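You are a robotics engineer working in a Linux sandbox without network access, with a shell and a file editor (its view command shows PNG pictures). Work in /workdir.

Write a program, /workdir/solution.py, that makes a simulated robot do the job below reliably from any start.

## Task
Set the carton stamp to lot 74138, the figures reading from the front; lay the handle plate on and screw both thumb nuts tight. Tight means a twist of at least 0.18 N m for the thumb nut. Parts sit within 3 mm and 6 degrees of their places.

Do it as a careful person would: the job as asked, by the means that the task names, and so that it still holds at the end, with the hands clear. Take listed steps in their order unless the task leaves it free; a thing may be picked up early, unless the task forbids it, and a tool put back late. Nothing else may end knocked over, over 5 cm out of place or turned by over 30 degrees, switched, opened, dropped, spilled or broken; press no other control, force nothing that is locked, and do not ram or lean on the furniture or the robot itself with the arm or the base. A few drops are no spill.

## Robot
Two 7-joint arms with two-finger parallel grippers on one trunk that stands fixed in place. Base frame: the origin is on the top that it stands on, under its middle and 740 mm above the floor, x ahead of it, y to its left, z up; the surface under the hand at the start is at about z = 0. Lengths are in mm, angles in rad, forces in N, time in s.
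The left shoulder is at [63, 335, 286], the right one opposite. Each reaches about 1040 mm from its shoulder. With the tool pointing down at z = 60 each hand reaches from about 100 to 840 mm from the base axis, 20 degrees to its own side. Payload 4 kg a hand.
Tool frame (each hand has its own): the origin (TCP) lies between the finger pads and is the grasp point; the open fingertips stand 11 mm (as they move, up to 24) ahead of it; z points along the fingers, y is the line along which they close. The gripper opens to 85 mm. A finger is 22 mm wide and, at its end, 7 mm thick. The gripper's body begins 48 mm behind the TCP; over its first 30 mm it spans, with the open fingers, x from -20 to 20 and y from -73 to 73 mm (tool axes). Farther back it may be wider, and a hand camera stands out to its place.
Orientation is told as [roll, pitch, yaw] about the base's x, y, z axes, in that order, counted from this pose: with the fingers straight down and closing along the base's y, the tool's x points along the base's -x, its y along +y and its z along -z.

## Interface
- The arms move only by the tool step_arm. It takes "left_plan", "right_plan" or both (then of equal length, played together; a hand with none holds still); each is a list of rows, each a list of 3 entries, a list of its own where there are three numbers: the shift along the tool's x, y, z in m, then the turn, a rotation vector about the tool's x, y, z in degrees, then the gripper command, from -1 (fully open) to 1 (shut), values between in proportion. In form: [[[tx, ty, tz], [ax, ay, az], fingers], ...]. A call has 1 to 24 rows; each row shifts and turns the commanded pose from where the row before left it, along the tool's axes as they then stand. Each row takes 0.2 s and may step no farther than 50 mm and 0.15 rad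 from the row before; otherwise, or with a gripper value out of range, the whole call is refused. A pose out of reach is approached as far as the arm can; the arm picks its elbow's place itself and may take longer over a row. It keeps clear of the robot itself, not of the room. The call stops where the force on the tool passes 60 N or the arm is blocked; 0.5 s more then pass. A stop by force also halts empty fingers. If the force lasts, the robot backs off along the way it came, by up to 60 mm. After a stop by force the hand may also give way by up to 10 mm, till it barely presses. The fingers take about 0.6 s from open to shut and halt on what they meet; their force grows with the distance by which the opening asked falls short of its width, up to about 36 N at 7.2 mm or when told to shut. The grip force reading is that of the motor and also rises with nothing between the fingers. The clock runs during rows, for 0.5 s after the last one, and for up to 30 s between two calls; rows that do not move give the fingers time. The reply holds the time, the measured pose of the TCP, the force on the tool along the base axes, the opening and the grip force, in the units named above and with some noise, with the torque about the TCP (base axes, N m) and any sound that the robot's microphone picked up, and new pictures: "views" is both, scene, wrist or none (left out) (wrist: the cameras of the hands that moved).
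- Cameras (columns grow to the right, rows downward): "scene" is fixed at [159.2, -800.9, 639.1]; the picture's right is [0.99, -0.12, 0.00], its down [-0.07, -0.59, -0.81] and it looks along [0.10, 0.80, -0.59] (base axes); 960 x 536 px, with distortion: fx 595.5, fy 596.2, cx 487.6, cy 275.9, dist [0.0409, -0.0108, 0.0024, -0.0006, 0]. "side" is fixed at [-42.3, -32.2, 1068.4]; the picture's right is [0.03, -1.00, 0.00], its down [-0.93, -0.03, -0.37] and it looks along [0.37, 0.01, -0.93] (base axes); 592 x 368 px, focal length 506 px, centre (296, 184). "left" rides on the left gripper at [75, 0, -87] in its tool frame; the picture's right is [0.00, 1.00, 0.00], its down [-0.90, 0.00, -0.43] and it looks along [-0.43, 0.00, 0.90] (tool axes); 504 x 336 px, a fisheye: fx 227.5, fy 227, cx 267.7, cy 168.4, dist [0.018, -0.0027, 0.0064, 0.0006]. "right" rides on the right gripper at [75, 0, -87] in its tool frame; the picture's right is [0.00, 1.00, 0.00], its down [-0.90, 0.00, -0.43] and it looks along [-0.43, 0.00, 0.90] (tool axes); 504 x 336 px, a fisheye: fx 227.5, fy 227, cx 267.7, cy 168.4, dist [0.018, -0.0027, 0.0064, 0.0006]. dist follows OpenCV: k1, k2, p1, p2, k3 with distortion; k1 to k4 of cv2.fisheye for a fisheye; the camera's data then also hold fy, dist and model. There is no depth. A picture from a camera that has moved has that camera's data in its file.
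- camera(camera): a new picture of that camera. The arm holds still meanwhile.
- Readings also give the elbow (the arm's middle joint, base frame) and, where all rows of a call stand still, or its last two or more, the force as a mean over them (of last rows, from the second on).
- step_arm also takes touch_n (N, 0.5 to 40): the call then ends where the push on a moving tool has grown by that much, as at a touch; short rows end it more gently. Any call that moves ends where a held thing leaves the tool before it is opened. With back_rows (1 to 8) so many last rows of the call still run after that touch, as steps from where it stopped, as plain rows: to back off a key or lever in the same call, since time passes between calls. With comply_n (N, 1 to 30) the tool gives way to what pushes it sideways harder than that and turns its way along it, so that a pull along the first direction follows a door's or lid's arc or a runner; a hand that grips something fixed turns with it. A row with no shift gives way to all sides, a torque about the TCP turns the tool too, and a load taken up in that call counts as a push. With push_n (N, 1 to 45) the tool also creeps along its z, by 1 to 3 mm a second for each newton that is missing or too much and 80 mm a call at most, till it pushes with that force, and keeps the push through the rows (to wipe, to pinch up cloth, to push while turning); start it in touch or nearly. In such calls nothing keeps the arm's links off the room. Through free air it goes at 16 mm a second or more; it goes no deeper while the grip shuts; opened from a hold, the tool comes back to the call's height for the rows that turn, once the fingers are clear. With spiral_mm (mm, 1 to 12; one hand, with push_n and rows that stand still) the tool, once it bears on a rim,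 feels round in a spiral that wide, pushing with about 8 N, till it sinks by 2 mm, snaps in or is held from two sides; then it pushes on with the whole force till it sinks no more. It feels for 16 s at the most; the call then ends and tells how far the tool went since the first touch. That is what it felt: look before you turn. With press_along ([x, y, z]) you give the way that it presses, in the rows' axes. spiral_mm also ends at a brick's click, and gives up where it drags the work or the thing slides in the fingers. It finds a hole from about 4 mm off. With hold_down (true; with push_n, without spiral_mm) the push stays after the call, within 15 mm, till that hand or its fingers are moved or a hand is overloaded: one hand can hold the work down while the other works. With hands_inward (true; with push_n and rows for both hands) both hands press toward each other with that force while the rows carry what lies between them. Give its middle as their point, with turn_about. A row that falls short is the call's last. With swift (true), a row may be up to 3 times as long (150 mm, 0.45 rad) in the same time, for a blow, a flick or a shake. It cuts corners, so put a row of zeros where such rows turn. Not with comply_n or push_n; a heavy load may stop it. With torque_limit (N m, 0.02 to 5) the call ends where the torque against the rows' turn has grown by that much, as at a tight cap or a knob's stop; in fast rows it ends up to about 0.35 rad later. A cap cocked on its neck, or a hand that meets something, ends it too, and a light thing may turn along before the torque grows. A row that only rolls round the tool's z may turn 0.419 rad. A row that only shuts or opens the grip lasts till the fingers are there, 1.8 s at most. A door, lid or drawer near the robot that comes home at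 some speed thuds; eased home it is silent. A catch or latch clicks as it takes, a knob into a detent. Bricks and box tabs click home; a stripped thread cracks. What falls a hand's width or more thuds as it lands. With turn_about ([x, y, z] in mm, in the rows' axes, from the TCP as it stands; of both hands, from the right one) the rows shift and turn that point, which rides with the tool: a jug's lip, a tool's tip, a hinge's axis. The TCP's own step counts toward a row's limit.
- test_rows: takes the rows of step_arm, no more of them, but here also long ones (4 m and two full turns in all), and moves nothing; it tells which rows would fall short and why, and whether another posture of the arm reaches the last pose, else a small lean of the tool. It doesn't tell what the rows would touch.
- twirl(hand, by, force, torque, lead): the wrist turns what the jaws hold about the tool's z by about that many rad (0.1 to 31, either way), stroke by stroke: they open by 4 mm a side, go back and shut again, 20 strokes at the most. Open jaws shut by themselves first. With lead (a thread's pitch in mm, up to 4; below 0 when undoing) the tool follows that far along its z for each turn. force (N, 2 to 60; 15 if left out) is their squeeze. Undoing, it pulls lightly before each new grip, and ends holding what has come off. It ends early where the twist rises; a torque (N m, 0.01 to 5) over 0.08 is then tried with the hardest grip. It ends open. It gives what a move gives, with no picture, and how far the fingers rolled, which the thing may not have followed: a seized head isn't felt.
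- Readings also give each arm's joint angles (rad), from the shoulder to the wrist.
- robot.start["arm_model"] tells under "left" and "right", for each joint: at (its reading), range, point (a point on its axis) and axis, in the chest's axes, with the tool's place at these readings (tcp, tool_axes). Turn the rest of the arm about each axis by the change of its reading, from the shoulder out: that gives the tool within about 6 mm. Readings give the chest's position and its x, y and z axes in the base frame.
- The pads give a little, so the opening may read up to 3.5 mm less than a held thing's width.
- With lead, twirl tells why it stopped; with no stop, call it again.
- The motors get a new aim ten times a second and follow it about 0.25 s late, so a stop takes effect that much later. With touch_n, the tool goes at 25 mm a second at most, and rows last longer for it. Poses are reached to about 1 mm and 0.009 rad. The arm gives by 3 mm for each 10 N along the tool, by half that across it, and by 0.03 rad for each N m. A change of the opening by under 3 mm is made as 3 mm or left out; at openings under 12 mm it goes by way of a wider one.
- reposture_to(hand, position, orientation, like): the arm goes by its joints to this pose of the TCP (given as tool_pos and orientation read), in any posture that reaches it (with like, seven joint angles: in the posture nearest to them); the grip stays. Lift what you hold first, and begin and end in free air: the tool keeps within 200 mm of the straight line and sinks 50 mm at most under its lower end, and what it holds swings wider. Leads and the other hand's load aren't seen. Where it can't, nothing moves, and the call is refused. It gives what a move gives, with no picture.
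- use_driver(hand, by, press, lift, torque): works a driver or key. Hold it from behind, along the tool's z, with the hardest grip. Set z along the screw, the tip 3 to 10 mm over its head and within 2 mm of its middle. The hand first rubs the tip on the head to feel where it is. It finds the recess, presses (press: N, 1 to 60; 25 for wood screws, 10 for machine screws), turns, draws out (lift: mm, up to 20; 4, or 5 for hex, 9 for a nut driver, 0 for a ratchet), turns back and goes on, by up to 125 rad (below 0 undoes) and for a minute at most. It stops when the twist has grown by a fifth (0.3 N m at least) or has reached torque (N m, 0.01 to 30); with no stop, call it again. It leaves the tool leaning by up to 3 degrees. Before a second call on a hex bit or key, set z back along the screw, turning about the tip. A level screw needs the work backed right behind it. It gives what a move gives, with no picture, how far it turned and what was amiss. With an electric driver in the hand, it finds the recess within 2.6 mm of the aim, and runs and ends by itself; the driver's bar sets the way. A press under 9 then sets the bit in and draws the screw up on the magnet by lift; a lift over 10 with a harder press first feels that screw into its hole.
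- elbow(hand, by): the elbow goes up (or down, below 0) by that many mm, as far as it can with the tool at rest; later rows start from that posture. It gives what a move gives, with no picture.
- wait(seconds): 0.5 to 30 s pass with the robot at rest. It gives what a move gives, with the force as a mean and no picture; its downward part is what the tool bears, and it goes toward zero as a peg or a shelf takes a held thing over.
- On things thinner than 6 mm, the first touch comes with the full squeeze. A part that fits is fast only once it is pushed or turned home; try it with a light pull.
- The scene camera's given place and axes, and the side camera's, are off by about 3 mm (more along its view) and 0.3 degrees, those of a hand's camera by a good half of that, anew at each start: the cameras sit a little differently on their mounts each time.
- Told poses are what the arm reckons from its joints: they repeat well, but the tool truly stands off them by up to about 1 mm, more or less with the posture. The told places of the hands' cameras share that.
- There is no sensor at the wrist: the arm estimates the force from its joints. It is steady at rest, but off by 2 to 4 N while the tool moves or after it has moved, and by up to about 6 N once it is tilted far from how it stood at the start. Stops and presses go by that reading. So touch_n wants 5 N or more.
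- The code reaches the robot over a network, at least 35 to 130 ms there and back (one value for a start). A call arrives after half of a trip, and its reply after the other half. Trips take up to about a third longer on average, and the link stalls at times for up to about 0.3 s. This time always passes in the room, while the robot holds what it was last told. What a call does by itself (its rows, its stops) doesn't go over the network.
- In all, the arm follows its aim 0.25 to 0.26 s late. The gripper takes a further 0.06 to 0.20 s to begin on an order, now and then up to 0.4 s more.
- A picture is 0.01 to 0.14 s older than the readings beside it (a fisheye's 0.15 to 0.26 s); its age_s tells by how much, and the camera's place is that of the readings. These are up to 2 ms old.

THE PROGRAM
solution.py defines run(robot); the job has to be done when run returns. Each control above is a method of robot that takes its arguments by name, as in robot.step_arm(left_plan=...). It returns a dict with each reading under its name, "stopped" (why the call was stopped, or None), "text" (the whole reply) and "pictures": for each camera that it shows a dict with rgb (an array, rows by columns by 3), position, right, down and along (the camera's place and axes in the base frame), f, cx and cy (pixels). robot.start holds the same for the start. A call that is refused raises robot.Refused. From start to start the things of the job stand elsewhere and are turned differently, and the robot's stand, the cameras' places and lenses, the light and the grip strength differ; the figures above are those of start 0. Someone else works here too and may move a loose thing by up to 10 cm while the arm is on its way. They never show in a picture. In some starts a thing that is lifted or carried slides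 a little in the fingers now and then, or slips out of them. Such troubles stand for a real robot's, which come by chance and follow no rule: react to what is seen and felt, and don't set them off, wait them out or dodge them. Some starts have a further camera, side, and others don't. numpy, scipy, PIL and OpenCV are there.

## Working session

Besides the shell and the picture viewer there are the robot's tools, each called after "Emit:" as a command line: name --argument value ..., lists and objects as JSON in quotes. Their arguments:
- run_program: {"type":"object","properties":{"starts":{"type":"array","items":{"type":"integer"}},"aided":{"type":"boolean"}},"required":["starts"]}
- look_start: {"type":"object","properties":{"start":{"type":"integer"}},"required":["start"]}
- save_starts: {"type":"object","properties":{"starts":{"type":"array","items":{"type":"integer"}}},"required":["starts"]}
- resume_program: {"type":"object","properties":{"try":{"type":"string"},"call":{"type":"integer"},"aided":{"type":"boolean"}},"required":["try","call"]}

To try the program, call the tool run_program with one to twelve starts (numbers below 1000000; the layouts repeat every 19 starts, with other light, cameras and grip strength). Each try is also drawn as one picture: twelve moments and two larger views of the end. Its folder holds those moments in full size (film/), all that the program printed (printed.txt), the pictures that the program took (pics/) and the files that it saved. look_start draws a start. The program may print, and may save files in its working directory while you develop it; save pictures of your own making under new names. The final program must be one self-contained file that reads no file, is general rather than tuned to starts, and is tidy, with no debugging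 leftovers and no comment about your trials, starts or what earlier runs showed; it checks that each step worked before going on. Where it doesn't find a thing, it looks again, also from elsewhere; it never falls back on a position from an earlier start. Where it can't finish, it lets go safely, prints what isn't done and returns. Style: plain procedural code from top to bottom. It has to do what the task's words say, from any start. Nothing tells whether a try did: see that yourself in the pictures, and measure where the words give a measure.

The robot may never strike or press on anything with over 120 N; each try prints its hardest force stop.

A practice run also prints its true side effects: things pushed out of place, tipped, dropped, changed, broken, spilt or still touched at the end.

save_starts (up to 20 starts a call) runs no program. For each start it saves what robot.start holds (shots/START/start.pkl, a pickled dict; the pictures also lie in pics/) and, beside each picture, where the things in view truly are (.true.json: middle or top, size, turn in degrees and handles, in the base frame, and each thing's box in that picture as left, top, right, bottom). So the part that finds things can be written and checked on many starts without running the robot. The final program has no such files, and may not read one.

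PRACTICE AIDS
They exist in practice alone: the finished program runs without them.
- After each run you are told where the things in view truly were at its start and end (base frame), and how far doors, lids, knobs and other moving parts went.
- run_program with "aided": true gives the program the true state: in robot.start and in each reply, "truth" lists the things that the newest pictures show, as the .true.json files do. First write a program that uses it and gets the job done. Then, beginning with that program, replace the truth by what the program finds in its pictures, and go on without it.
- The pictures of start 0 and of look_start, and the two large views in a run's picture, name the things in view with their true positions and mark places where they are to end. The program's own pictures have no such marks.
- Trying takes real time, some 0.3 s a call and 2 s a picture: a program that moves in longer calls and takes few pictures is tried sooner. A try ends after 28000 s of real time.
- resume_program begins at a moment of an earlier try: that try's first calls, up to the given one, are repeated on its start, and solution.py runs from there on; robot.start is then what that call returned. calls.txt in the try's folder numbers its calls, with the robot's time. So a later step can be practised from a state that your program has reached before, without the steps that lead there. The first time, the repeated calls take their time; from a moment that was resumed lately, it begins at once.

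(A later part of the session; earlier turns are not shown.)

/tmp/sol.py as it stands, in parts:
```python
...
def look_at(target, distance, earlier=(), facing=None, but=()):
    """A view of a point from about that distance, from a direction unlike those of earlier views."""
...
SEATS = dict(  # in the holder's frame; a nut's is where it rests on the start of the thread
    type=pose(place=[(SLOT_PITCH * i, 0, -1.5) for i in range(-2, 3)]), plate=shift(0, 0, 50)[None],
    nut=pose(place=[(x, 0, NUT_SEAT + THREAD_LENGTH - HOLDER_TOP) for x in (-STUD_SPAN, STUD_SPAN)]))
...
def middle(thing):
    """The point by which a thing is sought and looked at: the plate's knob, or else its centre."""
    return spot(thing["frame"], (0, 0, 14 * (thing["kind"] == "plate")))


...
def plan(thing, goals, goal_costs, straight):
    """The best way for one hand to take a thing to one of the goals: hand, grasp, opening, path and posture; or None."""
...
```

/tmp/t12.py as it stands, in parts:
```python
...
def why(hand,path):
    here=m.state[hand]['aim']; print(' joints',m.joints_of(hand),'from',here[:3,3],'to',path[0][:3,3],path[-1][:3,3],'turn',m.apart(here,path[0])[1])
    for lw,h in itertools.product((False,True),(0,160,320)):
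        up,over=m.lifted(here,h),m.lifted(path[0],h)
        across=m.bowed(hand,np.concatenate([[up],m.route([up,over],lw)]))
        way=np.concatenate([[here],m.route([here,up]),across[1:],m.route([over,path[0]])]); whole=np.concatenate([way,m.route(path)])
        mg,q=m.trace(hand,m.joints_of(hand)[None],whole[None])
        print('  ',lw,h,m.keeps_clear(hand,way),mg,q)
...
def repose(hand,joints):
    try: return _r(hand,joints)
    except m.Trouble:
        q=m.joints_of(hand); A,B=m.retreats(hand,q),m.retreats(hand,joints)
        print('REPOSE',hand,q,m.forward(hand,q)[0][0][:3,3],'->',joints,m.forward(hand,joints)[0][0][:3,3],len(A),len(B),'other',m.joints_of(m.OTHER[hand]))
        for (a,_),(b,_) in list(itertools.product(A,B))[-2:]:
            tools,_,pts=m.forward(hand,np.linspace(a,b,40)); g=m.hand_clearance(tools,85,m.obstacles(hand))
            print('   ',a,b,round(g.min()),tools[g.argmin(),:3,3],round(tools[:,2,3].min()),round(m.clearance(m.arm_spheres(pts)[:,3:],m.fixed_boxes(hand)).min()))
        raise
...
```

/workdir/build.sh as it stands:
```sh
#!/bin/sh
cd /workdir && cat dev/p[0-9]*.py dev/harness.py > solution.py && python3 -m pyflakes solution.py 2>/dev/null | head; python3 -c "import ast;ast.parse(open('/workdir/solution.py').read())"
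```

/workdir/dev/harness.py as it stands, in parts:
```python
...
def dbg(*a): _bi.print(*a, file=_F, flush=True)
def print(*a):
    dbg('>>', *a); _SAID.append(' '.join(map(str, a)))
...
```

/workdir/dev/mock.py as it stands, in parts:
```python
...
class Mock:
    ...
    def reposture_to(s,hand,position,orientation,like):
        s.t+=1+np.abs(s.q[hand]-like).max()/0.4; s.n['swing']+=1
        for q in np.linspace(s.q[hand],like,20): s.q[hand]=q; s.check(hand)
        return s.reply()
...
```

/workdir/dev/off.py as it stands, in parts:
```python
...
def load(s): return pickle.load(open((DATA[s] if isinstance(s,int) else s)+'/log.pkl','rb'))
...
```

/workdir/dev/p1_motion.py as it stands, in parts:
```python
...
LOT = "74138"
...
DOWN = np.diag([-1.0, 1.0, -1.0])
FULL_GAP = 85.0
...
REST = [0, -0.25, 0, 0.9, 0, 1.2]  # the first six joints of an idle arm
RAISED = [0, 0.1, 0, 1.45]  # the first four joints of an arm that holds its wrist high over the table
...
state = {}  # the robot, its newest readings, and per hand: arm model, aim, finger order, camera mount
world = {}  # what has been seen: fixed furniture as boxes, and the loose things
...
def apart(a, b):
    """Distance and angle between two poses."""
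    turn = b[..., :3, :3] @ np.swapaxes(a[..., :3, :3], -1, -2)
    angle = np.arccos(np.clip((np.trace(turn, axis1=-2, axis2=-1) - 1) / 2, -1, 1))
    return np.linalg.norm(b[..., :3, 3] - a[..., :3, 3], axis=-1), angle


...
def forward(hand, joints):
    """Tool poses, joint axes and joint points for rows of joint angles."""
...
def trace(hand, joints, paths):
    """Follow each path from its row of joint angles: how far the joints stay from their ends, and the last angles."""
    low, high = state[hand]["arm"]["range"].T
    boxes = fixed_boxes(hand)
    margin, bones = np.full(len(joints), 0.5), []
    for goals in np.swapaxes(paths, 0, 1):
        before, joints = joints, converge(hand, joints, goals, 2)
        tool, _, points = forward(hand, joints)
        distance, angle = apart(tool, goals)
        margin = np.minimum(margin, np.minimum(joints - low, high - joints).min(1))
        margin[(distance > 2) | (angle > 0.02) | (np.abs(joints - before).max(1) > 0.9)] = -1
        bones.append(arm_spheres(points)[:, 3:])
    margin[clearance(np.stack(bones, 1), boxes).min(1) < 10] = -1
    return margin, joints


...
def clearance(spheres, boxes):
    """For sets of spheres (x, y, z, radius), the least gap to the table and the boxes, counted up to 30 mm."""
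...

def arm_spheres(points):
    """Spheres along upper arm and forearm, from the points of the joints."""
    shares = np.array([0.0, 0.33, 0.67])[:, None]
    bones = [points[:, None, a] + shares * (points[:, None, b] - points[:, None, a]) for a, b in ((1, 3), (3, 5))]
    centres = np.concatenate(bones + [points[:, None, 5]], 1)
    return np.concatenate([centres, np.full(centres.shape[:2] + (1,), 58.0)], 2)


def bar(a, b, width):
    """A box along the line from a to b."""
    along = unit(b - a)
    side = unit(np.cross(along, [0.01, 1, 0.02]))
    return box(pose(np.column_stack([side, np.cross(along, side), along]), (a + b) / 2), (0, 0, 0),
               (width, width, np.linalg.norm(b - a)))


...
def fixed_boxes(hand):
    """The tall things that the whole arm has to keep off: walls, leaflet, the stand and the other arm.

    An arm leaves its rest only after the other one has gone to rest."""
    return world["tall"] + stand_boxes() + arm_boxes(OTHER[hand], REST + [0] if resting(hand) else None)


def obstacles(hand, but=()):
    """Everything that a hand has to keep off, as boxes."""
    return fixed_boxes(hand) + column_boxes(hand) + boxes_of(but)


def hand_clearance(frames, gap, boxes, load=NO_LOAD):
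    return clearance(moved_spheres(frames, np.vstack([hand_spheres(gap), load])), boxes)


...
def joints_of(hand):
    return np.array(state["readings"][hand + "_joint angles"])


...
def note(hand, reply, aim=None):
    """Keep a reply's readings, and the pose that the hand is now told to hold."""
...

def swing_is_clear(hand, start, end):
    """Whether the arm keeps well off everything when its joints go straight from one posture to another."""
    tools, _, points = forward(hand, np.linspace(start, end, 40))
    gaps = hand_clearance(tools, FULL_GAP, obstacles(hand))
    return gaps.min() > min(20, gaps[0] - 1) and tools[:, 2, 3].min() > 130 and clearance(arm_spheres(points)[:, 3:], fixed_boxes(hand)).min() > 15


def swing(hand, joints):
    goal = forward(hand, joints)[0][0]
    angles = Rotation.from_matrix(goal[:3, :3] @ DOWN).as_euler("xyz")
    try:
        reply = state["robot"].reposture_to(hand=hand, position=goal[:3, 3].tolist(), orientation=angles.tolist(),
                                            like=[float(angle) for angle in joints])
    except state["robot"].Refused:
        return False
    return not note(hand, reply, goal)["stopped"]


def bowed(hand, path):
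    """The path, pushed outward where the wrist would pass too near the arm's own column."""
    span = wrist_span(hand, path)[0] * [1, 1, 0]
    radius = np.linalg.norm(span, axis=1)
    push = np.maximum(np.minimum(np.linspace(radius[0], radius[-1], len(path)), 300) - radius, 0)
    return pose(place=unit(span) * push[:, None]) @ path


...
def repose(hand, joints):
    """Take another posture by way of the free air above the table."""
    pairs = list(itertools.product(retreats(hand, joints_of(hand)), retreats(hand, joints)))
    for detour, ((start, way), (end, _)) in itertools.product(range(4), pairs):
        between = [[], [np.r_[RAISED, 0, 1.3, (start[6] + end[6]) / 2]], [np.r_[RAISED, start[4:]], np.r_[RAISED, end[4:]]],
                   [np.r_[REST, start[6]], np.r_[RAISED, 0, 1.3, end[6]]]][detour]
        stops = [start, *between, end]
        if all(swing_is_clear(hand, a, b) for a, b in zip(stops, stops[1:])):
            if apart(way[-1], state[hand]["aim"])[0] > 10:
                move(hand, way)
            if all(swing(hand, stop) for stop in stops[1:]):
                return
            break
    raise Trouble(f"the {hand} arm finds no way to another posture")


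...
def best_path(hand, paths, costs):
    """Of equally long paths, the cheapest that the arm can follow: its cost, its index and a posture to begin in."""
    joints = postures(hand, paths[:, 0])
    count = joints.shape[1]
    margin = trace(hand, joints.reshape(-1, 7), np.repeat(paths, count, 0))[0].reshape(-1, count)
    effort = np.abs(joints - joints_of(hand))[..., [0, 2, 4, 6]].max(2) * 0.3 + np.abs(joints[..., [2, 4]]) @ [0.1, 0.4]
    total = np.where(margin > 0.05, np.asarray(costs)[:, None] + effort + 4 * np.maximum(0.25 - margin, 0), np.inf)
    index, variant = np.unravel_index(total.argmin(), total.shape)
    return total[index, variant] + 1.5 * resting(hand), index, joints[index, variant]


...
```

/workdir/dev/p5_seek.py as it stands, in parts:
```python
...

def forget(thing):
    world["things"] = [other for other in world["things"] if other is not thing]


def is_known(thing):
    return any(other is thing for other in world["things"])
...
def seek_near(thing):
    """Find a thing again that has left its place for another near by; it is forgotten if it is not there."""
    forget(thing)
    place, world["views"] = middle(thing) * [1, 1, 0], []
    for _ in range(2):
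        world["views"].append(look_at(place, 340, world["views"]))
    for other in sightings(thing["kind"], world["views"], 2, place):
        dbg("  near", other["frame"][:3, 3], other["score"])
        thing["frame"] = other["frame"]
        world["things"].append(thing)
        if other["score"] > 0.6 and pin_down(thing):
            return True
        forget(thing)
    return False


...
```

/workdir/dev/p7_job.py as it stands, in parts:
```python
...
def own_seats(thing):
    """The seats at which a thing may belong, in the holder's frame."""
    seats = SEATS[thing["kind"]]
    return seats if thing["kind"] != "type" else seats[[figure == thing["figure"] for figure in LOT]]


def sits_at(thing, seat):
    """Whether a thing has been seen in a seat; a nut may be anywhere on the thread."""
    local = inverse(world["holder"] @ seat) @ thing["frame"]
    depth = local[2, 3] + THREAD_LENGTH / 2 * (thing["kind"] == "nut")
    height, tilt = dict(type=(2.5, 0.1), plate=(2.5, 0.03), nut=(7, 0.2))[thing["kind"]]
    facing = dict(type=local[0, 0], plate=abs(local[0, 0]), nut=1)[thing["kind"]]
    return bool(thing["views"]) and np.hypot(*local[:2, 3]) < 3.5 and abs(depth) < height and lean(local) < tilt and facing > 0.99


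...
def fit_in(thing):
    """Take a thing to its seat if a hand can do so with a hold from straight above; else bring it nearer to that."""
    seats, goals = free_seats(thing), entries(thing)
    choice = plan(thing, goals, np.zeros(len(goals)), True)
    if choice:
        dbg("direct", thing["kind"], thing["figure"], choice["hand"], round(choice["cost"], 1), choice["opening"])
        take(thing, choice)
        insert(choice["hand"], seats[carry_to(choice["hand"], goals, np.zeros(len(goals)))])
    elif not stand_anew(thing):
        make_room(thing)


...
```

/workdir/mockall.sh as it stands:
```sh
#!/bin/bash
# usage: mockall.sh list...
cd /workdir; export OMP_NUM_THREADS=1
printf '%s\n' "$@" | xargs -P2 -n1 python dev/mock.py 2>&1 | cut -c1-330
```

```bash
cd /workdir && python - <<'EOF'
p='dev/p1_motion.py'; s=open(p).read()
s=s.replace('''    margin[clearance(np.stack(bones, 1), boxes).min(1) < 10] = -1
    return margin, joints
''','''    margin[clearance(np.stack(bones, 1), boxes).min(1) < min(10, arm_clearance(hand, joints_of(hand))[0] - 1)] = -1
    return margin, joints
''')
s=s.replace('''    low, high = state[hand]["arm"]["range"].T
    boxes = fixed_boxes(hand)
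    margin, bones = np.full(len(joints), 0.5), []
''','''    low, high = state[hand]["arm"]["range"].T
    margin, passed = np.full(len(joints), 0.5), []
''')
s=s.replace('''        tool, _, points = forward(hand, joints)
        distance, angle = apart(tool, goals)
''','''        distance, angle = apart(forward(hand, joints)[0], goals)
''')
s=s.replace('''        bones.append(arm_spheres(points)[:, 3:])
    margin[clearance(np.stack(bones, 1), boxes).min(1) < min(10, arm_clearance(hand, joints_of(hand))[0] - 1)] = -1
''','''        passed.append(joints)
    gaps = arm_clearance(hand, np.vstack(passed + [joints_of(hand)]))
    margin[gaps[:-1].reshape(len(passed), -1).min(0) < min(10, gaps[-1] - 3)] = -1
''')
a=s.index('def arm_spheres('); b=s.index('def bar(')
s=s[:a]+s[b:]
s=s.replace('''def hand_clearance(frames''','''def arm_clearance(hand, joints):
    """How far elbow, forearm and wrist keep off the tall things, for rows of joint angles."""
    points = forward(hand, joints)[2]
    centres = points[:, None, 3] + np.linspace(0, 1, 4)[:, None] * (points[:, None, 5] - points[:, None, 3])
    return clearance(np.concatenate([centres, np.full(centres.shape[:2] + (1,), 58.0)], 2), fixed_boxes(hand))


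def hand_clearance(frames''')
a=s.index('def swing_is_clear('); b=s.index('def bowed(')
s=s[:a]+'''def swing_is_clear(hand, start, end):
    """Whether the arm keeps well off everything when its joints go straight from one posture to another."""
    joints = np.linspace(start, end, 40)
    tools = forward(hand, joints)[0]
    gaps = np.minimum(hand_clearance(tools, FULL_GAP, obstacles(hand)), arm_clearance(hand, joints) + 5)
    return gaps.min() > min(20, gaps[0] - 3) and tools[:, 2, 3].min() > 130


def swing(hand, joints):
    """Move the joints straight to a posture, by halves if the tool would stray far from a straight line."""
    start, half, goal = forward(hand, np.linspace(joints_of(hand), joints, 3))[0]
    if np.linalg.norm((start + goal - 2 * half)[:3, 3]) > 300:
        return swing(hand, (joints_of(hand) + joints) / 2) and swing(hand, joints)
    angles = Rotation.from_matrix(goal[:3, :3] @ DOWN).as_euler("xyz")
    try:
        reply = state["robot"].reposture_to(hand=hand, position=goal[:3, 3].tolist(), orientation=angles.tolist(),
                                            like=[float(angle) for angle in joints])
    except state["robot"].Refused:
        return False
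    return not note(hand, reply, goal)["stopped"] and np.abs(joints_of(hand) - joints).max() < 0.5


'''+s[b:]
s=s.replace('''        between = [[], [np.r_[RAISED, 0, 1.3, (start[6] + end[6]) / 2]], [np.r_[RAISED, start[4:]], np.r_[RAISED, end[4:]]],
                   [np.r_[REST, start[6]], np.r_[RAISED, 0, 1.3, end[6]]]][detour]
''','''        between = [[], [np.r_[RAISED, 0, 1.3, (start[6] + end[6]) / 2]], [np.r_[RAISED, start[4:]], np.r_[RAISED, end[4:]]],
                   [np.r_[REST[:4], start[4:]], np.r_[REST[:4], end[4:]]]][detour]
''')
s=s.replace('''    margin = trace(hand, joints.reshape(-1, 7), np.repeat(paths, count, 0))[0].reshape(-1, count)
    effort = np.abs(joints - joints_of(hand))[..., [0, 2, 4, 6]].max(2) * 0.3 + np.abs(joints[..., [2, 4]]) @ [0.1, 0.4]
''','''    margin, last = trace(hand, joints.reshape(-1, 7), np.repeat(paths, count, 0))
    margin, most = margin.reshape(-1, count), np.maximum(np.abs(joints), np.abs(last.reshape(joints.shape)))
    effort = np.abs(joints - joints_of(hand))[..., [0, 2, 4, 6]].max(2) * 0.3 + most[..., [2, 4]] @ [0.1, 0.4]
''')
open(p,'w').write(s)

p='dev/p5_seek.py'; s=open(p).read()
s=s.replace('''    forget(thing)
    place, world["views"] = middle(thing) * [1, 1, 0], []
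    for _ in range(2):
        world["views"].append(look_at(place, 340, world["views"]))
''','''    place, world["views"] = middle(thing) * [1, 1, 0], []
    for _ in range(2):
        world["views"].append(look_at(place, 340, world["views"], but=[thing]))
    forget(thing)
''')
open(p,'w').write(s)

p='dev/p7_job.py'; s=open(p).read()
s=s.replace('''    """The seats at which a thing may belong, in the holder's frame."""
    seats = SEATS[thing["kind"]]
    return seats if thing["kind"] != "type" else seats[[figure == thing["figure"] for figure in LOT]]
''','''    """The seats at which a thing may belong, in the holder's frame."""
    seats = SEATS[thing["kind"]]
    return seats[[figure == thing["figure"] for figure in LOT]] if thing["figure"] else seats


def is_identified(thing):
    return bool(thing["views"]) and (thing["kind"] != "type" or bool(thing["figure"]))
''')
s=s.replace('''    return bool(thing["views"]) and np.hypot''','''    return is_identified(thing) and np.hypot''')
s=s.replace('''    choice = plan(thing, goals, np.zeros(len(goals)), True)
    if choice:
        dbg("direct"''','''    choice = is_identified(thing) and plan(thing, goals, np.zeros(len(goals)), True)
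    if choice:
        dbg("direct"''')
open(p,'w').write(s)
EOF
sed -i 's/,round(m.clearance(m.arm_spheres(pts)\[:,3:\],m.fixed_boxes(hand)).min()))/,round(m.arm_clearance(hand,np.linspace(a,b,40)).min()))/' /tmp/t12.py
./build.sh; time ./mockall.sh 12 2 6 7 9 14 12:1 2:1 6:1 7:1 9:1 14:1 0:1 1:1 3:1 4:1
```

```text
12 ran done 8 sim861 cpu29 {'swing': 15, 'snap': 118, 'step': 266} ['The stamp is set to lot 74138, with both nuts tight.']
2 ran done 8 sim874 cpu34 {'swing': 17, 'snap': 119, 'step': 270} ['HIT-8.3@[401. 482. 330.]', 'the left arm finds no way to another posture', 'The stamp is set to lot 74138, with both nuts tight.']
6 ran done 8 sim867 cpu33 {'swing': 3, 'snap': 122, 'step': 279} ['The stamp is set to lot 74138, with both nuts tight.']
7 ran done 8 sim834 cpu28 {'swing': 12, 'snap': 113, 'step': 253} ['HIT-51.9@[450. 541. 305.]', 'HIT-51.9@[450. 541. 330.]', 'HIT-33.9@[441. 522. 330.]', 'HIT-14.8@[432. 504. 330.]', 'the right hand cannot bring the type where it is wanted', 'The stamp is set to lot 74138, with both nuts tight.']
9 ran done 8 sim808 cpu20 {'swing': 31, 'snap': 96, 'step': 213} ['the right arm finds no way to another posture', 'The stamp is set to lot 74138, with both nuts tight.']
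14 ran done 8 sim805 cpu22 {'swing': 16, 'snap': 105, 'step': 229} ['The stamp is set to lot 74138, with both nuts tight.']
12:1 ran done 8 sim955 cpu40 {'swing': 20, 'snap': 140, 'step': 299} ['the right arm finds no way to another posture', 'a type is missing; looking over the table again', 'The stamp is set to lot 74138, with both nuts tight.']
2:1 ran done 8 sim932 cpu40 {'swing': 16, 'snap': 128, 'step': 296} ['HIT-8.3@[401. 482. 330.]', 'the left arm finds no way to another posture', 'The stamp is set to lot 74138, with both nuts tight.']
7:1 ran done 8 sim857 cpu34 {'swing': 17, 'snap': 115, 'step': 256} ['HIT-33.9@[441. 522. 330.]', 'HIT-14.8@[432. 504. 330.]', 'HIT-1.4@[350. -26.  88.]', 'the right hand cannot bring the type where it is wanted', 'HIT-0.7@[329.  85.  90.]', 'The stamp is set to lot 74138, with both nuts tight.']
6:1 ran done 8 sim897 cpu37 {'swing': 14, 'snap': 124, 'step': 281} ['The stamp is set to lot 74138, with both nuts tight.']
14:1 ran done 8 sim794 cpu23 {'swing': 22, 'snap': 100, 'step': 218} ['The stamp is set to lot 74138, with both nuts tight.']
9:1 ran done 8 sim893 cpu38 {'swing': 20, 'snap': 122, 'step': 277} ['the left arm cannot follow its path', 'The stamp is set to lot 74138, with both nuts tight.']
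0:1 ran done 8 sim826 cpu25 {'swing': 22, 'snap': 107, 'step': 240} ['The stamp is set to lot 74138, with both nuts tight.']
1:1 ran done 8 sim930 cpu34 {'swing': 29, 'snap': 121, 'step': 281} ['The stamp is set to lot 74138, with both nuts tight.']
3:1 ran done 8 sim767 cpu24 {'swing': 8, 'snap': 102, 'step': 223} ['The stamp is set to lot 74138, with both nuts tight.']
4:1 ran done 8 sim969 cpu39 {'swing': 17, 'snap': 130, 'step': 299} ['the right arm cannot follow its path', 'The stamp is set to lot 74138, with both nuts tight.']
real	4m34.998s
user	8m23.820s
sys	0m4.604s
```

```bash
cd /workdir && export OMP_NUM_THREADS=1; sed -i 's/(0,160,320)/(0,110,150,200)/' /tmp/t12.py; (python /tmp/t12.py 7 2>&1 | cut -c1-200 | head -12 > /tmp/o1.txt &  python /tmp/t12.py 9 2>&1 | cut -c1-260 | head -5; wait); cat /tmp/o1.txt
```

```text
REPOSE right [ 1.13  1.08 -0.02  0.82  0.02  1.24 -2.71] [341.97 275.78  74.47] -> [ 1.5   0.77 -0.02  1.73  0.49  0.37 -2.48] [136.29 243.06  46.98] 5 1 other [ 0.   -0.25  0.    0.9   0.    1.2  -2.  ]
    [ 0.93  0.5  -0.07  1.35  0.03  1.3  -2.46] [ 1.41  0.57 -0.16  1.62  0.4   0.68 -2.34] 2 [136.29 243.06 170.  ] 170 30
    [ 0.67  0.13 -0.02  1.64  0.    1.37 -2.15] [ 1.41  0.57 -0.16  1.62  0.4   0.68 -2.34] 2 [136.29 243.06 170.  ] 170 30
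REPOSE right [ 0.56  0.94 -0.67  1.77  2.27  0.43  1.24] [431.97 246.1   89.9 ] -> [ 0.88  1.19 -0.02  0.55  0.02  1.4   2.77] [500.25 214.98  80.45] 3 1 other [ 0.   -0.25  0.    0.9   0.    1.2  -2.  ]
    [ 0.44  0.55 -0.64  1.99  2.07  0.22  1.32] [ 0.89  1.17  0.    0.31 -0.    1.66  2.61] -31 [620.8  115.75 171.97] 165 30
CARRY right type 1 [0.]
 joints [ 1.11  1.23 -0.08  0.36  0.07  1.55  0.43] from [368.01 309.94 112.56] to [347.98  73.56 106.35] [347.98  73.56  61.35] turn 0.0038632720784903068
   False 0 False [0.33] [[ 0.88  0.73 -0.1   1.65  0.1   0.76  0.54]]
   False 110 False [0.33] [[ 0.88  0.73 -0.1   1.65  0.1   0.76  0.54]]
   False 150 True [-1.] [[ 0.88  0.73 -0.11  1.65  0.1   0.76  0.53]]
   False 200 True [-1.] [[ 0.89  0.73 -0.1   1.65  0.1   0.76  0.54]]
   True 0 False [0.33] [[ 0.88  0.73 -0.1   1.65  0.1   0.76  0.54]]
   True 110 False [0.33] [[ 0.88  0.73 -0.1   1.65  0.1   0.76  0.54]]
   True 150 True [-1.] [[ 0.88  0.73 -0.11  1.65  0.1   0.76  0.53]]
   True 200 True [-1.] [[ 0.89  0.73 -0.1   1.65  0.1   0.76  0.54]]
['HIT-51.9@[450. 541. 305.]', 'HIT-51.9@[450. 541. 330.]', 'HIT-33.9@[441. 522. 330.]', 'HIT-14.8@[432. 504. 330.]', 'the right hand cannot bring the type where it is wanted', 'The stamp is set to lot
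```

```bash
cd /workdir && sed -i 's/return (bend > 0.4) \&/return (bend > 0.62) \&/' dev/p1_motion.py && ./build.sh && cp -r dev dev_old4 && ./mockall.sh 7 9
```

```text
9 ran done 8 sim773 cpu20 {'swing': 17, 'snap': 96, 'step': 210} ['The stamp is set to lot 74138, with both nuts tight.']
7 ran done 8 sim829 cpu28 {'swing': 19, 'snap': 108, 'step': 240} ['HIT-51.9@[450. 541. 305.]', 'HIT-51.9@[450. 541. 330.]', 'HIT-33.9@[441. 522. 330.]', 'HIT-14.8@[432. 504. 330.]', 'The stamp is set to lot 74138, with both nuts tight.']
```

Emit:
run_program --starts '[0,1,2,13,16,17]' --aided true

```text
start 0: the program ran to its end; ended at 1008 s after 593 calls; force stops 0; side effects: none; picture: runs/011_start0/film.png
truly, at the start (base frame, mm): figure seven type middle [452.0, 289.0, 10.0], turned 23.0 degrees; figure four type middle [372.0, 218.0, 31.0], turned -78.0 degrees; figure one type middle [310.0, 402.0, 13.0], turned 21.0 degrees; figure three type middle [217.0, 259.0, 10.0], turned 177.0 degrees; figure eight type middle [314.0, 154.0, 31.0], turned -78.0 degrees; handle plate middle [275.0, -249.0, 43.0], turned 172.0 degrees; thumb nut middle [279.0, -382.0, 11.0], turned -65.0 degrees; thumb nut middle [396.0, -166.0, 12.0], turned -125.0 degrees; stamp leaflet middle [575.0, -35.0, 133.0], turned -85.0 degrees; figure zero type middle [352.0, 316.0, 31.0], turned -78.0 degrees; type holder middle [348.0, -20.0, 41.0], turned -90.0 degrees; setting cradle middle [348.0, -20.0, 12.0], turned -90.0 degrees; figure two type middle [383.0, 169.0, 31.0], turned -78.0 degrees; type rack middle [333.0, 235.0, 11.0], turned -78.0 degrees; stamp parts board middle [342.0, -274.0, 9.0], turned -95.0 degrees; figure five type middle [293.0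, 252.0, 31.0], turned -78.0 degrees
truly, at the end (base frame, mm): figure seven type middle [348.0, 22.0, 27.0], turned -90.0 degrees; figure four type middle [348.0, 1.0, 27.0], turned -90.0 degrees; figure one type middle [348.0, -20.0, 27.0], turned -90.0 degrees; figure three type middle [348.0, -41.0, 27.0], turned -90.0 degrees; figure eight type middle [347.0, -62.0, 27.0], turned -90.0 degrees; handle plate middle [347.0, -20.0, 78.0], turned 90.0 degrees; thumb nut middle [348.0, 60.0, 62.0], turned 142.0 degrees; thumb nut middle [347.0, -100.0, 63.0], turned -40.0 degrees; type holder middle [348.0, -20.0, 41.0], turned -90.0 degrees; setting cradle middle [348.0, -20.0, 12.0], turned -90.0 degrees; stamp parts board middle [342.0, -274.0, 9.0], turned -95.0 degrees; stamp leaflet middle [575.0, -35.0, 133.0], turned -85.0 degrees; figure two type middle [383.0, 169.0, 31.0], turned -78.0 degrees; type rack middle [333.0, 235.0, 11.0], turned -78.0 degrees; figure five type middle [293.0, 252.0, 31.0], turned -78.0 degrees; figure zero type middle [351.0, 316.0, 31.0], turned -78.0 degrees
real 1212 cpu 178 | the right arm finds no way to another posture | Not done: screw the thumb nuts on; tighten the thumb nuts

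start 1: the program ran to its end; ended at 1114 s after 657 calls; force stops 0; side effects: none; picture: runs/011_start1/film.png
truly, at the start (base frame, mm): figure seven type middle [332.0, 325.0, 10.0], turned 65.0 degrees; figure four type middle [318.0, 160.0, 31.0], turned -90.0 degrees; figure one type middle [134.0, 154.0, 20.0], turned -100.0 degrees; figure three type middle [374.0, 178.0, 10.0], turned 129.0 degrees; figure eight type middle [248.0, 110.0, 31.0], turned -90.0 degrees; handle plate middle [252.0, -410.0, 40.0], turned 161.0 degrees; thumb nut middle [361.0, -306.0, 16.0], turned 115.0 degrees; thumb nut middle [226.0, -278.0, 16.0], turned -74.0 degrees; stamp leaflet middle [509.0, -136.0, 133.0], turned -89.0 degrees; figure zero type middle [318.0, 260.0, 31.0], turned -90.0 degrees; type holder middle [298.0, -70.0, 41.0], turned -90.0 degrees; setting cradle middle [298.0, -70.0, 12.0], turned -90.0 degrees; figure five type middle [248.0, 210.0, 31.0], turned -90.0 degrees; figure two type middle [318.0, 110.0, 31.0], turned -90.0 degrees; type rack middle [283.0, 185.0, 11.0], turned -90.0 degrees; stamp parts board middle [293.0, -323.0, 9.0], turned -102.0 degrees
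truly, at the end (base frame, mm): figure seven type middle [298.0, -28.0, 27.0], turned -90.0 degrees; figure four type middle [298.0, -49.0, 27.0], turned -90.0 degrees; figure one type middle [298.0, -70.0, 27.0], turned -90.0 degrees; figure three type middle [298.0, -91.0, 27.0], turned -90.0 degrees; figure eight type middle [298.0, -112.0, 27.0], turned -90.0 degrees; handle plate middle [298.0, -70.0, 78.0], turned -90.0 degrees; thumb nut middle [297.0, -150.0, 62.0], turned -34.0 degrees; thumb nut middle [298.0, 10.0, 63.0], turned -43.0 degrees; type holder middle [298.0, -70.0, 41.0], turned -90.0 degrees; setting cradle middle [298.0, -70.0, 12.0], turned -90.0 degrees; stamp leaflet middle [509.0, -136.0, 133.0], turned -89.0 degrees; stamp parts board middle [293.0, -323.0, 9.0], turned -102.0 degrees; figure two type middle [318.0, 110.0, 31.0], turned -90.0 degrees; type rack middle [283.0, 185.0, 11.0], turned -90.0 degrees; figure five type middle [248.0, 210.0, 31.0], turned -90.0 degrees; figure zero type middle [318.0, 260.0, 31.0], turned -90.0 degrees
real 1286 cpu 185 | the right arm finds no way to another posture | Not done: screw the thumb nuts on; tighten the thumb nuts

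start 2: the program ran to its end; ended at 1015 s after 573 calls; force stops 0; side effects: none; picture: runs/011_start2/film.png
truly, at the start (base frame, mm): figure seven type middle [268.0, 260.0, 31.0], turned -90.0 degrees; figure four type middle [268.0, 210.0, 31.0], turned -90.0 degrees; figure one type middle [201.0, 430.0, 20.0], turned -11.0 degrees; figure three type middle [198.0, 210.0, 31.0], turned -90.0 degrees; figure eight type middle [297.0, 111.0, 10.0], turned 0.0 degrees; handle plate middle [230.0, -191.0, 23.0], turned -16.0 degrees; thumb nut middle [275.0, -178.0, 16.0], turned -87.0 degrees; thumb nut middle [251.0, -388.0, 11.0], turned -126.0 degrees; stamp leaflet middle [486.0, 85.0, 133.0], turned -91.0 degrees; type holder middle [248.0, -20.0, 41.0], turned -90.0 degrees; setting cradle middle [248.0, -20.0, 12.0], turned -90.0 degrees; figure zero type middle [268.0, 310.0, 31.0], turned -90.0 degrees; figure two type middle [268.0, 160.0, 31.0], turned -90.0 degrees; figure five type middle [198.0, 260.0, 31.0], turned -90.0 degrees; type rack middle [233.0, 235.0, 11.0], turned -90.0 degrees; stamp parts board middle [266.0, -276.0, 9.0], turned -97.0 degrees
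truly, at the end (base frame, mm): figure seven type middle [248.0, 22.0, 27.0], turned -90.0 degrees; figure four type middle [248.0, 1.0, 27.0], turned -91.0 degrees; figure one type middle [248.0, -20.0, 27.0], turned -90.0 degrees; figure three type middle [248.0, -41.0, 27.0], turned -90.0 degrees; figure eight type middle [247.0, -62.0, 27.0], turned -90.0 degrees; handle plate middle [248.0, -19.0, 78.0], turned -91.0 degrees; thumb nut middle [247.0, -100.0, 62.0], turned 112.0 degrees; thumb nut middle [248.0, 60.0, 63.0], turned -131.0 degrees; type holder middle [248.0, -20.0, 41.0], turned -90.0 degrees; setting cradle middle [248.0, -20.0, 12.0], turned -90.0 degrees; stamp parts board middle [266.0, -276.0, 9.0], turned -97.0 degrees; figure two type middle [268.0, 160.0, 31.0], turned -90.0 degrees; stamp leaflet middle [486.0, 85.0, 133.0], turned -91.0 degrees; type rack middle [233.0, 235.0, 11.0], turned -90.0 degrees; figure five type middle [198.0, 260.0, 31.0], turned -90.0 degrees; figure zero type middle [268.0, 310.0, 31.0], turned -90.0 degrees
real 1187 cpu 170 | the right arm finds no way to another posture | Not done: screw the thumb nuts on; tighten the thumb nuts

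start 13: the program ran to its end; ended at 1114 s after 578 calls; force stops 0; side effects: none; picture: runs/011_start13/film.png
truly, at the start (base frame, mm): figure seven type middle [318.0, 310.0, 31.0], turned -90.0 degrees; figure four type middle [318.0, 260.0, 31.0], turned -90.0 degrees; figure one type middle [191.0, 393.0, 10.0], turned 169.0 degrees; figure three type middle [248.0, 260.0, 31.0], turned -90.0 degrees; figure eight type middle [169.0, 182.0, 10.0], turned 170.0 degrees; handle plate middle [338.0, -341.0, 48.0], turned -110.0 degrees; thumb nut middle [262.0, -232.0, 16.0], turned -102.0 degrees; thumb nut middle [241.0, -279.0, 16.0], turned -156.0 degrees; stamp leaflet middle [552.0, 91.0, 133.0], turned -88.0 degrees; type holder middle [298.0, 30.0, 41.0], turned -90.0 degrees; setting cradle middle [298.0, 30.0, 12.0], turned -90.0 degrees; figure two type middle [318.0, 210.0, 31.0], turned -90.0 degrees; type rack middle [283.0, 285.0, 11.0], turned -90.0 degrees; figure five type middle [248.0, 310.0, 31.0], turned -90.0 degrees; figure zero type middle [318.0, 360.0, 31.0], turned -90.0 degrees; stamp parts board middle [309.0, -261.0, 9.0], turned -99.0 degrees
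truly, at the end (base frame, mm): figure seven type middle [298.0, 73.0, 27.0], turned -90.0 degrees; figure four type middle [298.0, 52.0, 27.0], turned -91.0 degrees; figure one type middle [298.0, 30.0, 27.0], turned -90.0 degrees; figure three type middle [299.0, 9.0, 26.0], turned -90.0 degrees; figure eight type middle [299.0, -12.0, 26.0], turned -90.0 degrees; handle plate middle [299.0, 30.0, 78.0], turned -90.0 degrees; thumb nut middle [298.0, -50.0, 61.0], turned -156.0 degrees; thumb nut middle [298.0, 110.0, 62.0], turned -155.0 degrees
real 1231 cpu 133 | the nut did not turn on its stud as it should (it turns too hard, or the strokes slip, at about 0.25 N m) | The stamp is set to lot 74138, with both nuts tight.

start 16: the program ran to its end; ended at 950 s after 491 calls; force stops 0; side effects: none; picture: runs/011_start16/film.png
truly, at the start (base frame, mm): figure seven type middle [268.0, 260.0, 31.0], turned -90.0 degrees; figure four type middle [353.0, 191.0, 10.0], turned 174.0 degrees; figure one type middle [198.0, 310.0, 31.0], turned -90.0 degrees; figure three type middle [198.0, 210.0, 31.0], turned -90.0 degrees; figure eight type middle [198.0, 160.0, 31.0], turned -90.0 degrees; handle plate middle [280.0, -265.0, 50.0], turned -81.0 degrees; thumb nut middle [186.0, -271.0, 16.0], turned 26.0 degrees; thumb nut middle [206.0, -349.0, 16.0], turned -42.0 degrees; stamp leaflet middle [505.0, 57.0, 133.0], turned -94.0 degrees; type holder middle [248.0, -20.0, 41.0], turned -90.0 degrees; setting cradle middle [248.0, -20.0, 12.0], turned -90.0 degrees; figure two type middle [268.0, 160.0, 31.0], turned -90.0 degrees; figure zero type middle [268.0, 310.0, 31.0], turned -90.0 degrees; stamp parts board middle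 [246.0, -271.0, 9.0], turned -81.0 degrees; type rack middle [233.0, 235.0, 11.0], turned -90.0 degrees; figure five type middle [198.0, 260.0, 31.0], turned -90.0 degrees
truly, at the end (base frame, mm): figure seven type middle [248.0, 23.0, 26.0], turned -90.0 degrees; figure four type middle [248.0, 2.0, 26.0], turned -91.0 degrees; figure one type middle [248.0, -19.0, 26.0], turned -90.0 degrees; figure three type middle [247.0, -41.0, 26.0], turned -90.0 degrees; figure eight type middle [248.0, -61.0, 26.0], turned -90.0 degrees; handle plate middle [248.0, -20.0, 78.0], turned -90.0 degrees; thumb nut middle [247.0, -100.0, 61.0], turned 41.0 degrees; thumb nut middle [248.0, 60.0, 61.0], turned -120.0 degrees
real 1086 cpu 118 | the right hand did not get where it was sent (None) | The stamp is set to lot 74138, with both nuts tight.

start 17: the program ran to its end; ended at 844 s after 449 calls; force stops 0; side effects: none; picture: runs/011_start17/film.png
truly, at the start (base frame, mm): figure seven type middle [373.0, 320.0, 31.0], turned -95.0 degrees; figure four type middle [443.0, 275.0, 10.0], turned 147.0 degrees; figure one type middle [308.0, 376.0, 31.0], turned -95.0 degrees; figure three type middle [299.0, 276.0, 31.0], turned -95.0 degrees; figure eight type middle [294.0, 227.0, 31.0], turned -95.0 degrees; handle plate middle [392.0, -307.0, 50.0], turned -91.0 degrees; thumb nut middle [348.0, -168.0, 16.0], turned -95.0 degrees; thumb nut middle [414.0, -163.0, 16.0], turned 162.0 degrees; type holder middle [348.0, 30.0, 41.0], turned -90.0 degrees; setting cradle middle [348.0, 30.0, 12.0], turned -90.0 degrees; stamp leaflet middle [573.0, 137.0, 133.0], turned -86.0 degrees; figure zero type middle [377.0, 369.0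, 31.0], turned -95.0 degrees; figure two type middle [364.0, 220.0, 31.0], turned -95.0 degrees; figure five type middle [303.0, 326.0, 31.0], turned -95.0 degrees; stamp parts board middle [341.0, -261.0, 9.0], turned -93.0 degrees; type rack middle [336.0, 298.0, 11.0], turned -95.0 degrees
truly, at the end (base frame, mm): figure seven type middle [347.0, 71.0, 27.0], turned -90.0 degrees; figure four type middle [347.0, 50.0, 27.0], turned -90.0 degrees; figure one type middle [347.0, 29.0, 27.0], turned -90.0 degrees; figure three type middle [347.0, 8.0, 27.0], turned -90.0 degrees; figure eight type middle [347.0, -13.0, 27.0], turned -90.0 degrees; handle plate middle [347.0, 29.0, 78.0], turned -90.0 degrees; thumb nut middle [347.0, 110.0, 63.0], turned -28.0 degrees; thumb nut middle [347.0, -50.0, 63.0], turned 172.0 degrees; type holder middle [347.0, 30.0, 41.0], turned -90.0 degrees; setting cradle middle [348.0, 30.0, 12.0], turned -90.0 degrees; stamp parts board middle [341.0, -261.0, 9.0], turned -93.0 degrees; figure two type middle [363.0, 220.0, 31.0], turned -95.0 degrees; stamp leaflet middle [573.0, 137.0, 133.0], turned -86.0 degrees; type rack middle [335.0, 298.0, 11.0], turned -95.0 degrees; figure five type middle [303.0, 326.0, 31.0], turned -95.0 degrees; figure zero type middle [377.0, 369.0, 31.0], turned -95.0 degrees
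real 1027 cpu 171 | the right arm finds no way to another posture | Not done: screw the thumb nuts on; tighten the thumb nuts
```

```bash
cd /workdir; for s in 0 1 2 13 16 17; do echo "== $s"; grep -n "^>>\|REFUSED" runs/011_start$s/debug.txt | cut -c1-170 | awk -F: '{k=$0; sub(/^[0-9]+:/,"",k); sub(/\[[0-9]+\]/,"",k); if(!(k in c)){o[++n]=k; f[k]=$1}; c[k]++} END{for(i=1;i<=n;i++) print f[o[i]], c[o[i]]"x", o[i]}'; done; grep -n -m1 -B14 -A3 "finds no way" runs/011_start17/debug.txt | cut -c1-330
```

```text
== 0
334 1x >> the left hand did not get where it was sent (None)
598 112x >> the right arm finds no way to another posture
600 14x >> no camera can be brought to look there
604 1x >> the nut did not turn on its stud as it should (None)
657 13x >> a nut is missing; looking over the table again
761 1x >> Not done: screw the thumb nuts on; tighten the thumb nuts
== 1
419 1x >> the left hand did not get where it was sent (None)
455 1x >> the left hand did not get where it was sent (stopped in row 3 (left hand): the held thing left the tool; the commanded pose is now the measured one)
610 1x     reposture_to REFUSED it found no way there; nothing moved
611 120x >> the right arm finds no way to another posture
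659 12x >> no camera can be brought to look there
663 1x >> the nut did not turn on its stud as it should (None)
707 15x >> a nut is missing; looking over the table again
827 1x >> Not done: screw the thumb nuts on; tighten the thumb nuts
== 2
481 1x >> the right hand did not get where it was sent (None)
505 1x >> no hand can take the nut where it lies
568 113x >> the right arm finds no way to another posture
570 12x >> no camera can be brought to look there
574 1x >> the nut did not turn on its stud as it should (None)
618 14x >> a nut is missing; looking over the table again
730 1x >> Not done: screw the thumb nuts on; tighten the thumb nuts
== 13
522 1x >> the nut did not turn on its stud as it should (it turns too hard, or the strokes slip, at about 0.25 N m)
588 1x >> The stamp is set to lot 74138, with both nuts tight.
== 16
130 1x >> the right hand did not get where it was sent (None)
505 1x >> The stamp is set to lot 74138, with both nuts tight.
== 17
464 124x >> the right arm finds no way to another posture
466 14x >> no camera can be brought to look there
470 1x >> the nut did not turn on its stud as it should (None)
523 15x >> a nut is missing; looking over the table again
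643 1x >> Not done: screw the thumb nuts on; tighten the thumb nuts
450-   [438] t=699.9 wait r {'seconds': 0.5} p=[355.6, 25.9, 130.4] o=[0.0, 0.002, 2.623] gap=85.1 F=[-2.4, 2.1, -0.4]
451-    agree nut [347.89 -48.31  69.36] 0.0 [0.69 1.22]
452-    agree nut [347.89 -48.31  69.36] 0.0 [0.65 0.8 ]
453-nut rise 2.6214578565926203
454-nut rise 8.160938161855654
455-   [441] t=703.3 step_arm r  p=[347.8, -48.9, 139.9] o=[-0.003, 0.002, 2.883] gap=48.5 F=[-2.4, 2.0, -1.4]
456-   [442] t=704.4 wait r {'seconds': 0.5} p=[347.8, -48.6, 140.2] o=[-0.003, 0.002, 2.882] gap=48.5 F=[-2.4, 1.8, -1.4]
457-    agree nut [347.9  -48.22  69.24] 0.0 [0.57 1.22]
458-   [444] t=705.5 step_arm r  p=[347.5, -48.9, 127.1] o=[-0.001, 0.002, 2.882] gap=48.5 F=[-1.5, 1.7, -0.6]
459-   [445] t=707.6 step_arm r {'touch_n': 10} p=[347.8, -48.2, 90.0] o=[-0.003, 0.002, 2.882] gap=48.5 F=[-2.6, 2.3, 1.0]
460-   [446] t=770.3 twirl r {'by': 17.718582566246432, 'torque': 0.3, 'lead': np.float64(1.25)} p=[347.2, -49.5, 86.4] o=[0.002, 0.0, 0.089] gap=41.6 F=[-0.2, 2.4, -1.9] fingers rolled: 15.359 strokes: 6
461-   [447] t=841.9 twirl r {'by': 17.718582566246432, 'torque': 0.3, 'lead': np.float64(1.25)} p=[346.9, -50.0, 82.3] o=[0.007, -0.004, 0.082] gap=41.2 F=[0.4, 0.5, -0.9] fingers rolled: 15.708 strokes: 6
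462-   [448] t=842.7 step_arm r  p=[346.9, -50.0, 82.2] o=[0.007, -0.004, 0.082] gap=41.2 F=[0.4, 0.4, -0.9]
463-   [449] t=844.0 step_arm r  p=[346.6, -50.2, 132.7] o=[0.007, -0.004, 0.082] gap=41.2 F=[-1.8, 1.6, -1.6]
464:>> the right arm finds no way to another posture
465->> the right arm finds no way to another posture
466->> no camera can be brought to look there
467->> the right arm finds no way to another posture
```

```bash
cd /workdir && ls runs/011_start17; tail -3 runs/011_start17/calls.txt | cut -c1-300; python - <<'EOF'
import pickle,numpy as np
np.set_printoptions(precision=3,suppress=True,linewidth=170)
L=pickle.load(open('runs/011_start17/log.pkl','rb'))
for e in L['log']:
    if 425<e['call']<470: print(e['call'],e['view']['hand'],e['joints']['right'],e['joints']['left'])
print(L['start']['arm_model']['right']['range'])
EOF
grep -h "twirl" runs/011_start1[36]/debug.txt | cut -c1-330
```

```text
calls.txt
debug.txt
film
film.png
log.pkl
pics
printed.txt
solution.py
447 841.9 s twirl
448 842.7 s step_arm
449 844.0 s step_arm
426 right [ 1.044  0.504  0.377  1.953 -0.271  0.731 -0.77 ] [-0.023 -0.248 -0.012  0.894 -0.009  1.206 -0.391]
435 right [ 1.175  0.332  0.468  2.164 -0.229  0.693 -1.07 ] [-0.023 -0.248 -0.012  0.894 -0.009  1.206 -0.391]
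439 right [ 1.169  0.579  0.442  1.728 -0.302  0.902 -1.121] [-0.023 -0.248 -0.012  0.894 -0.009  1.206 -0.391]
443 right [ 1.054  0.442  0.387  1.922 -0.225  0.817 -0.806] [-0.023 -0.248 -0.012  0.894 -0.009  1.206 -0.391]
[[-3.05433, 3.05433], [-2.19911, 2.19911], [-3.05433, 3.05433], [0.03491, 2.53073], [-3.05433, 3.05433], [-2.04204, 2.04204], [-3.05433, 3.05433]]
   [415] t=624.1 twirl l {'by': 17.718582566246432, 'torque': 0.3, 'lead': np.float64(1.25)} p=[298.6, 110.2, 87.0] o=[0.007, -0.005, -1.665] gap=39.1 F=[0.3, -1.1, 0.8] fingers rolled: 16.581 strokes: 6
   [416] t=695.9 twirl l {'by': 17.718582566246432, 'torque': 0.3, 'lead': np.float64(1.25)} p=[298.9, 110.9, 84.6] o=[-0.008, -0.002, -1.67] gap=39.1 F=[-1.1, -1.4, 2.1] fingers rolled: 15.708 strokes: 6
   [464] t=812.4 twirl l {'by': 17.718582566246432, 'torque': 0.3, 'lead': np.float64(1.25)} p=[298.2, -49.6, 86.3] o=[0.0, -0.002, -1.66] gap=41.2 F=[0.2, -1.2, 1.4] fingers rolled: 16.057 strokes: 6
   [465] t=883.9 twirl l {'by': 17.718582566246432, 'torque': 0.3, 'lead': np.float64(1.25)} p=[297.7, -50.0, 83.1] o=[0.011, 0.009, -1.489] gap=41.2 F=[-0.9, 0.4, 2.1] fingers rolled: 15.533 strokes: 6
   [482] t=943.4 twirl l {'by': 18.0, 'torque': 0.3, 'lead': np.float64(1.25)} p=[297.7, -48.4, 82.5] o=[0.007, -0.007, 1.593] gap=41.2 F=[0.4, -1.7, 0.3] fingers rolled: 6.737 strokes: 5 stopped: the twist at the wrist rose to the torque asked for
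   [499] t=993.2 twirl l {'by': 18.0, 'torque': 0.3, 'lead': np.float64(1.25)} p=[298.1, 109.6, 82.5] o=[0.007, 0.01, 0.504] gap=40.0 F=[0.3, -1.1, 0.5] fingers rolled: 3.7 strokes: 4 stopped: it turns too hard, or the strokes slip, at about 0.25 N m
   [520] t=1027.2 twirl l {'by': 18.0, 'torque': 0.3, 'lead': np.float64(1.25)} p=[298.2, 110.5, 82.9] o=[-0.002, 0.0, 2.47] gap=39.1 F=[0.5, 0.2, 1.7] fingers rolled: 0.297 strokes: 2 stopped: the twist at the wrist rose to the torque asked for
   [537] t=1055.7 twirl l {'by': 18.0, 'torque': 0.3, 'lead': np.float64(1.25)} p=[298.2, -49.3, 81.6] o=[-0.002, 0.006, 2.347] gap=41.2 F=[2.2, -1.9, 0.7] fingers rolled: 0.192 strokes: 2 stopped: the twist at the wrist rose to the torque asked for
   [554] t=1084.5 twirl l {'by': 18.0, 'torque': 0.3, 'lead': np.float64(1.25)} p=[298.0, 110.2, 82.3] o=[0.002, 0.0, -3.11] gap=41.2 F=[0.9, -0.5, 0.3] fingers rolled: 0.192 strokes: 2 stopped: the twist at the wrist rose to the torque asked for
   [366] t=538.3 twirl l {'by': 17.718582566246432, 'torque': 0.3, 'lead': np.float64(1.25)} p=[248.8, 60.7, 85.5] o=[-0.012, -0.003, -1.838] gap=39.2 F=[0.6, -0.6, 0.7] fingers rolled: 17.279 strokes: 6
   [367] t=610.1 twirl l {'by': 17.718582566246432, 'torque': 0.3, 'lead': np.float64(1.25)} p=[249.2, 61.4, 84.0] o=[-0.014, 0.0, -1.834] gap=39.2 F=[0.1, -0.7, -0.3] fingers rolled: 15.708 strokes: 6
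   [415] t=726.2 twirl l {'by': 17.718582566246432, 'torque': 0.3, 'lead': np.float64(1.25)} p=[248.9, -99.6, 87.7] o=[-0.016, -0.002, -1.485] gap=42.0 F=[0.6, -2.2, -1.3] fingers rolled: 17.715 strokes: 6
   [416] t=797.9 twirl l {'by': 17.718582566246432, 'torque': 0.3, 'lead': np.float64(1.25)} p=[248.0, -99.6, 84.6] o=[-0.01, -0.004, -1.674] gap=42.0 F=[-0.6, -0.7, -0.7] fingers rolled: 15.882 strokes: 6
   [437] t=853.3 twirl l {'by': 18.0, 'torque': 0.3, 'lead': np.float64(1.25)} p=[247.8, 61.6, 82.7] o=[-0.002, -0.005, -0.908] gap=42.0 F=[-0.6, -0.8, -0.6] fingers rolled: 6.021 strokes: 4 stopped: the twist at the wrist rose to the torque asked for
   [454] t=901.4 twirl l {'by': 18.0, 'torque': 0.3, 'lead': np.float64(1.25)} p=[248.0, -99.0, 83.0] o=[-0.007, -0.005, 0.34] gap=41.3 F=[0.3, -1.9, -0.3] fingers rolled: 3.508 strokes: 4 stopped: the twist at the wrist rose to the torque asked for
   [471] t=929.7 twirl l {'by': 18.0, 'torque': 0.3, 'lead': np.float64(1.25)} p=[247.8, 60.4, 81.1] o=[-0.003, 0.0, 1.41] gap=40.2 F=[-0.1, -0.4, -2.0] fingers rolled: 0.017 strokes: 2 stopped: the twist at the wrist rose to the torque asked for
```

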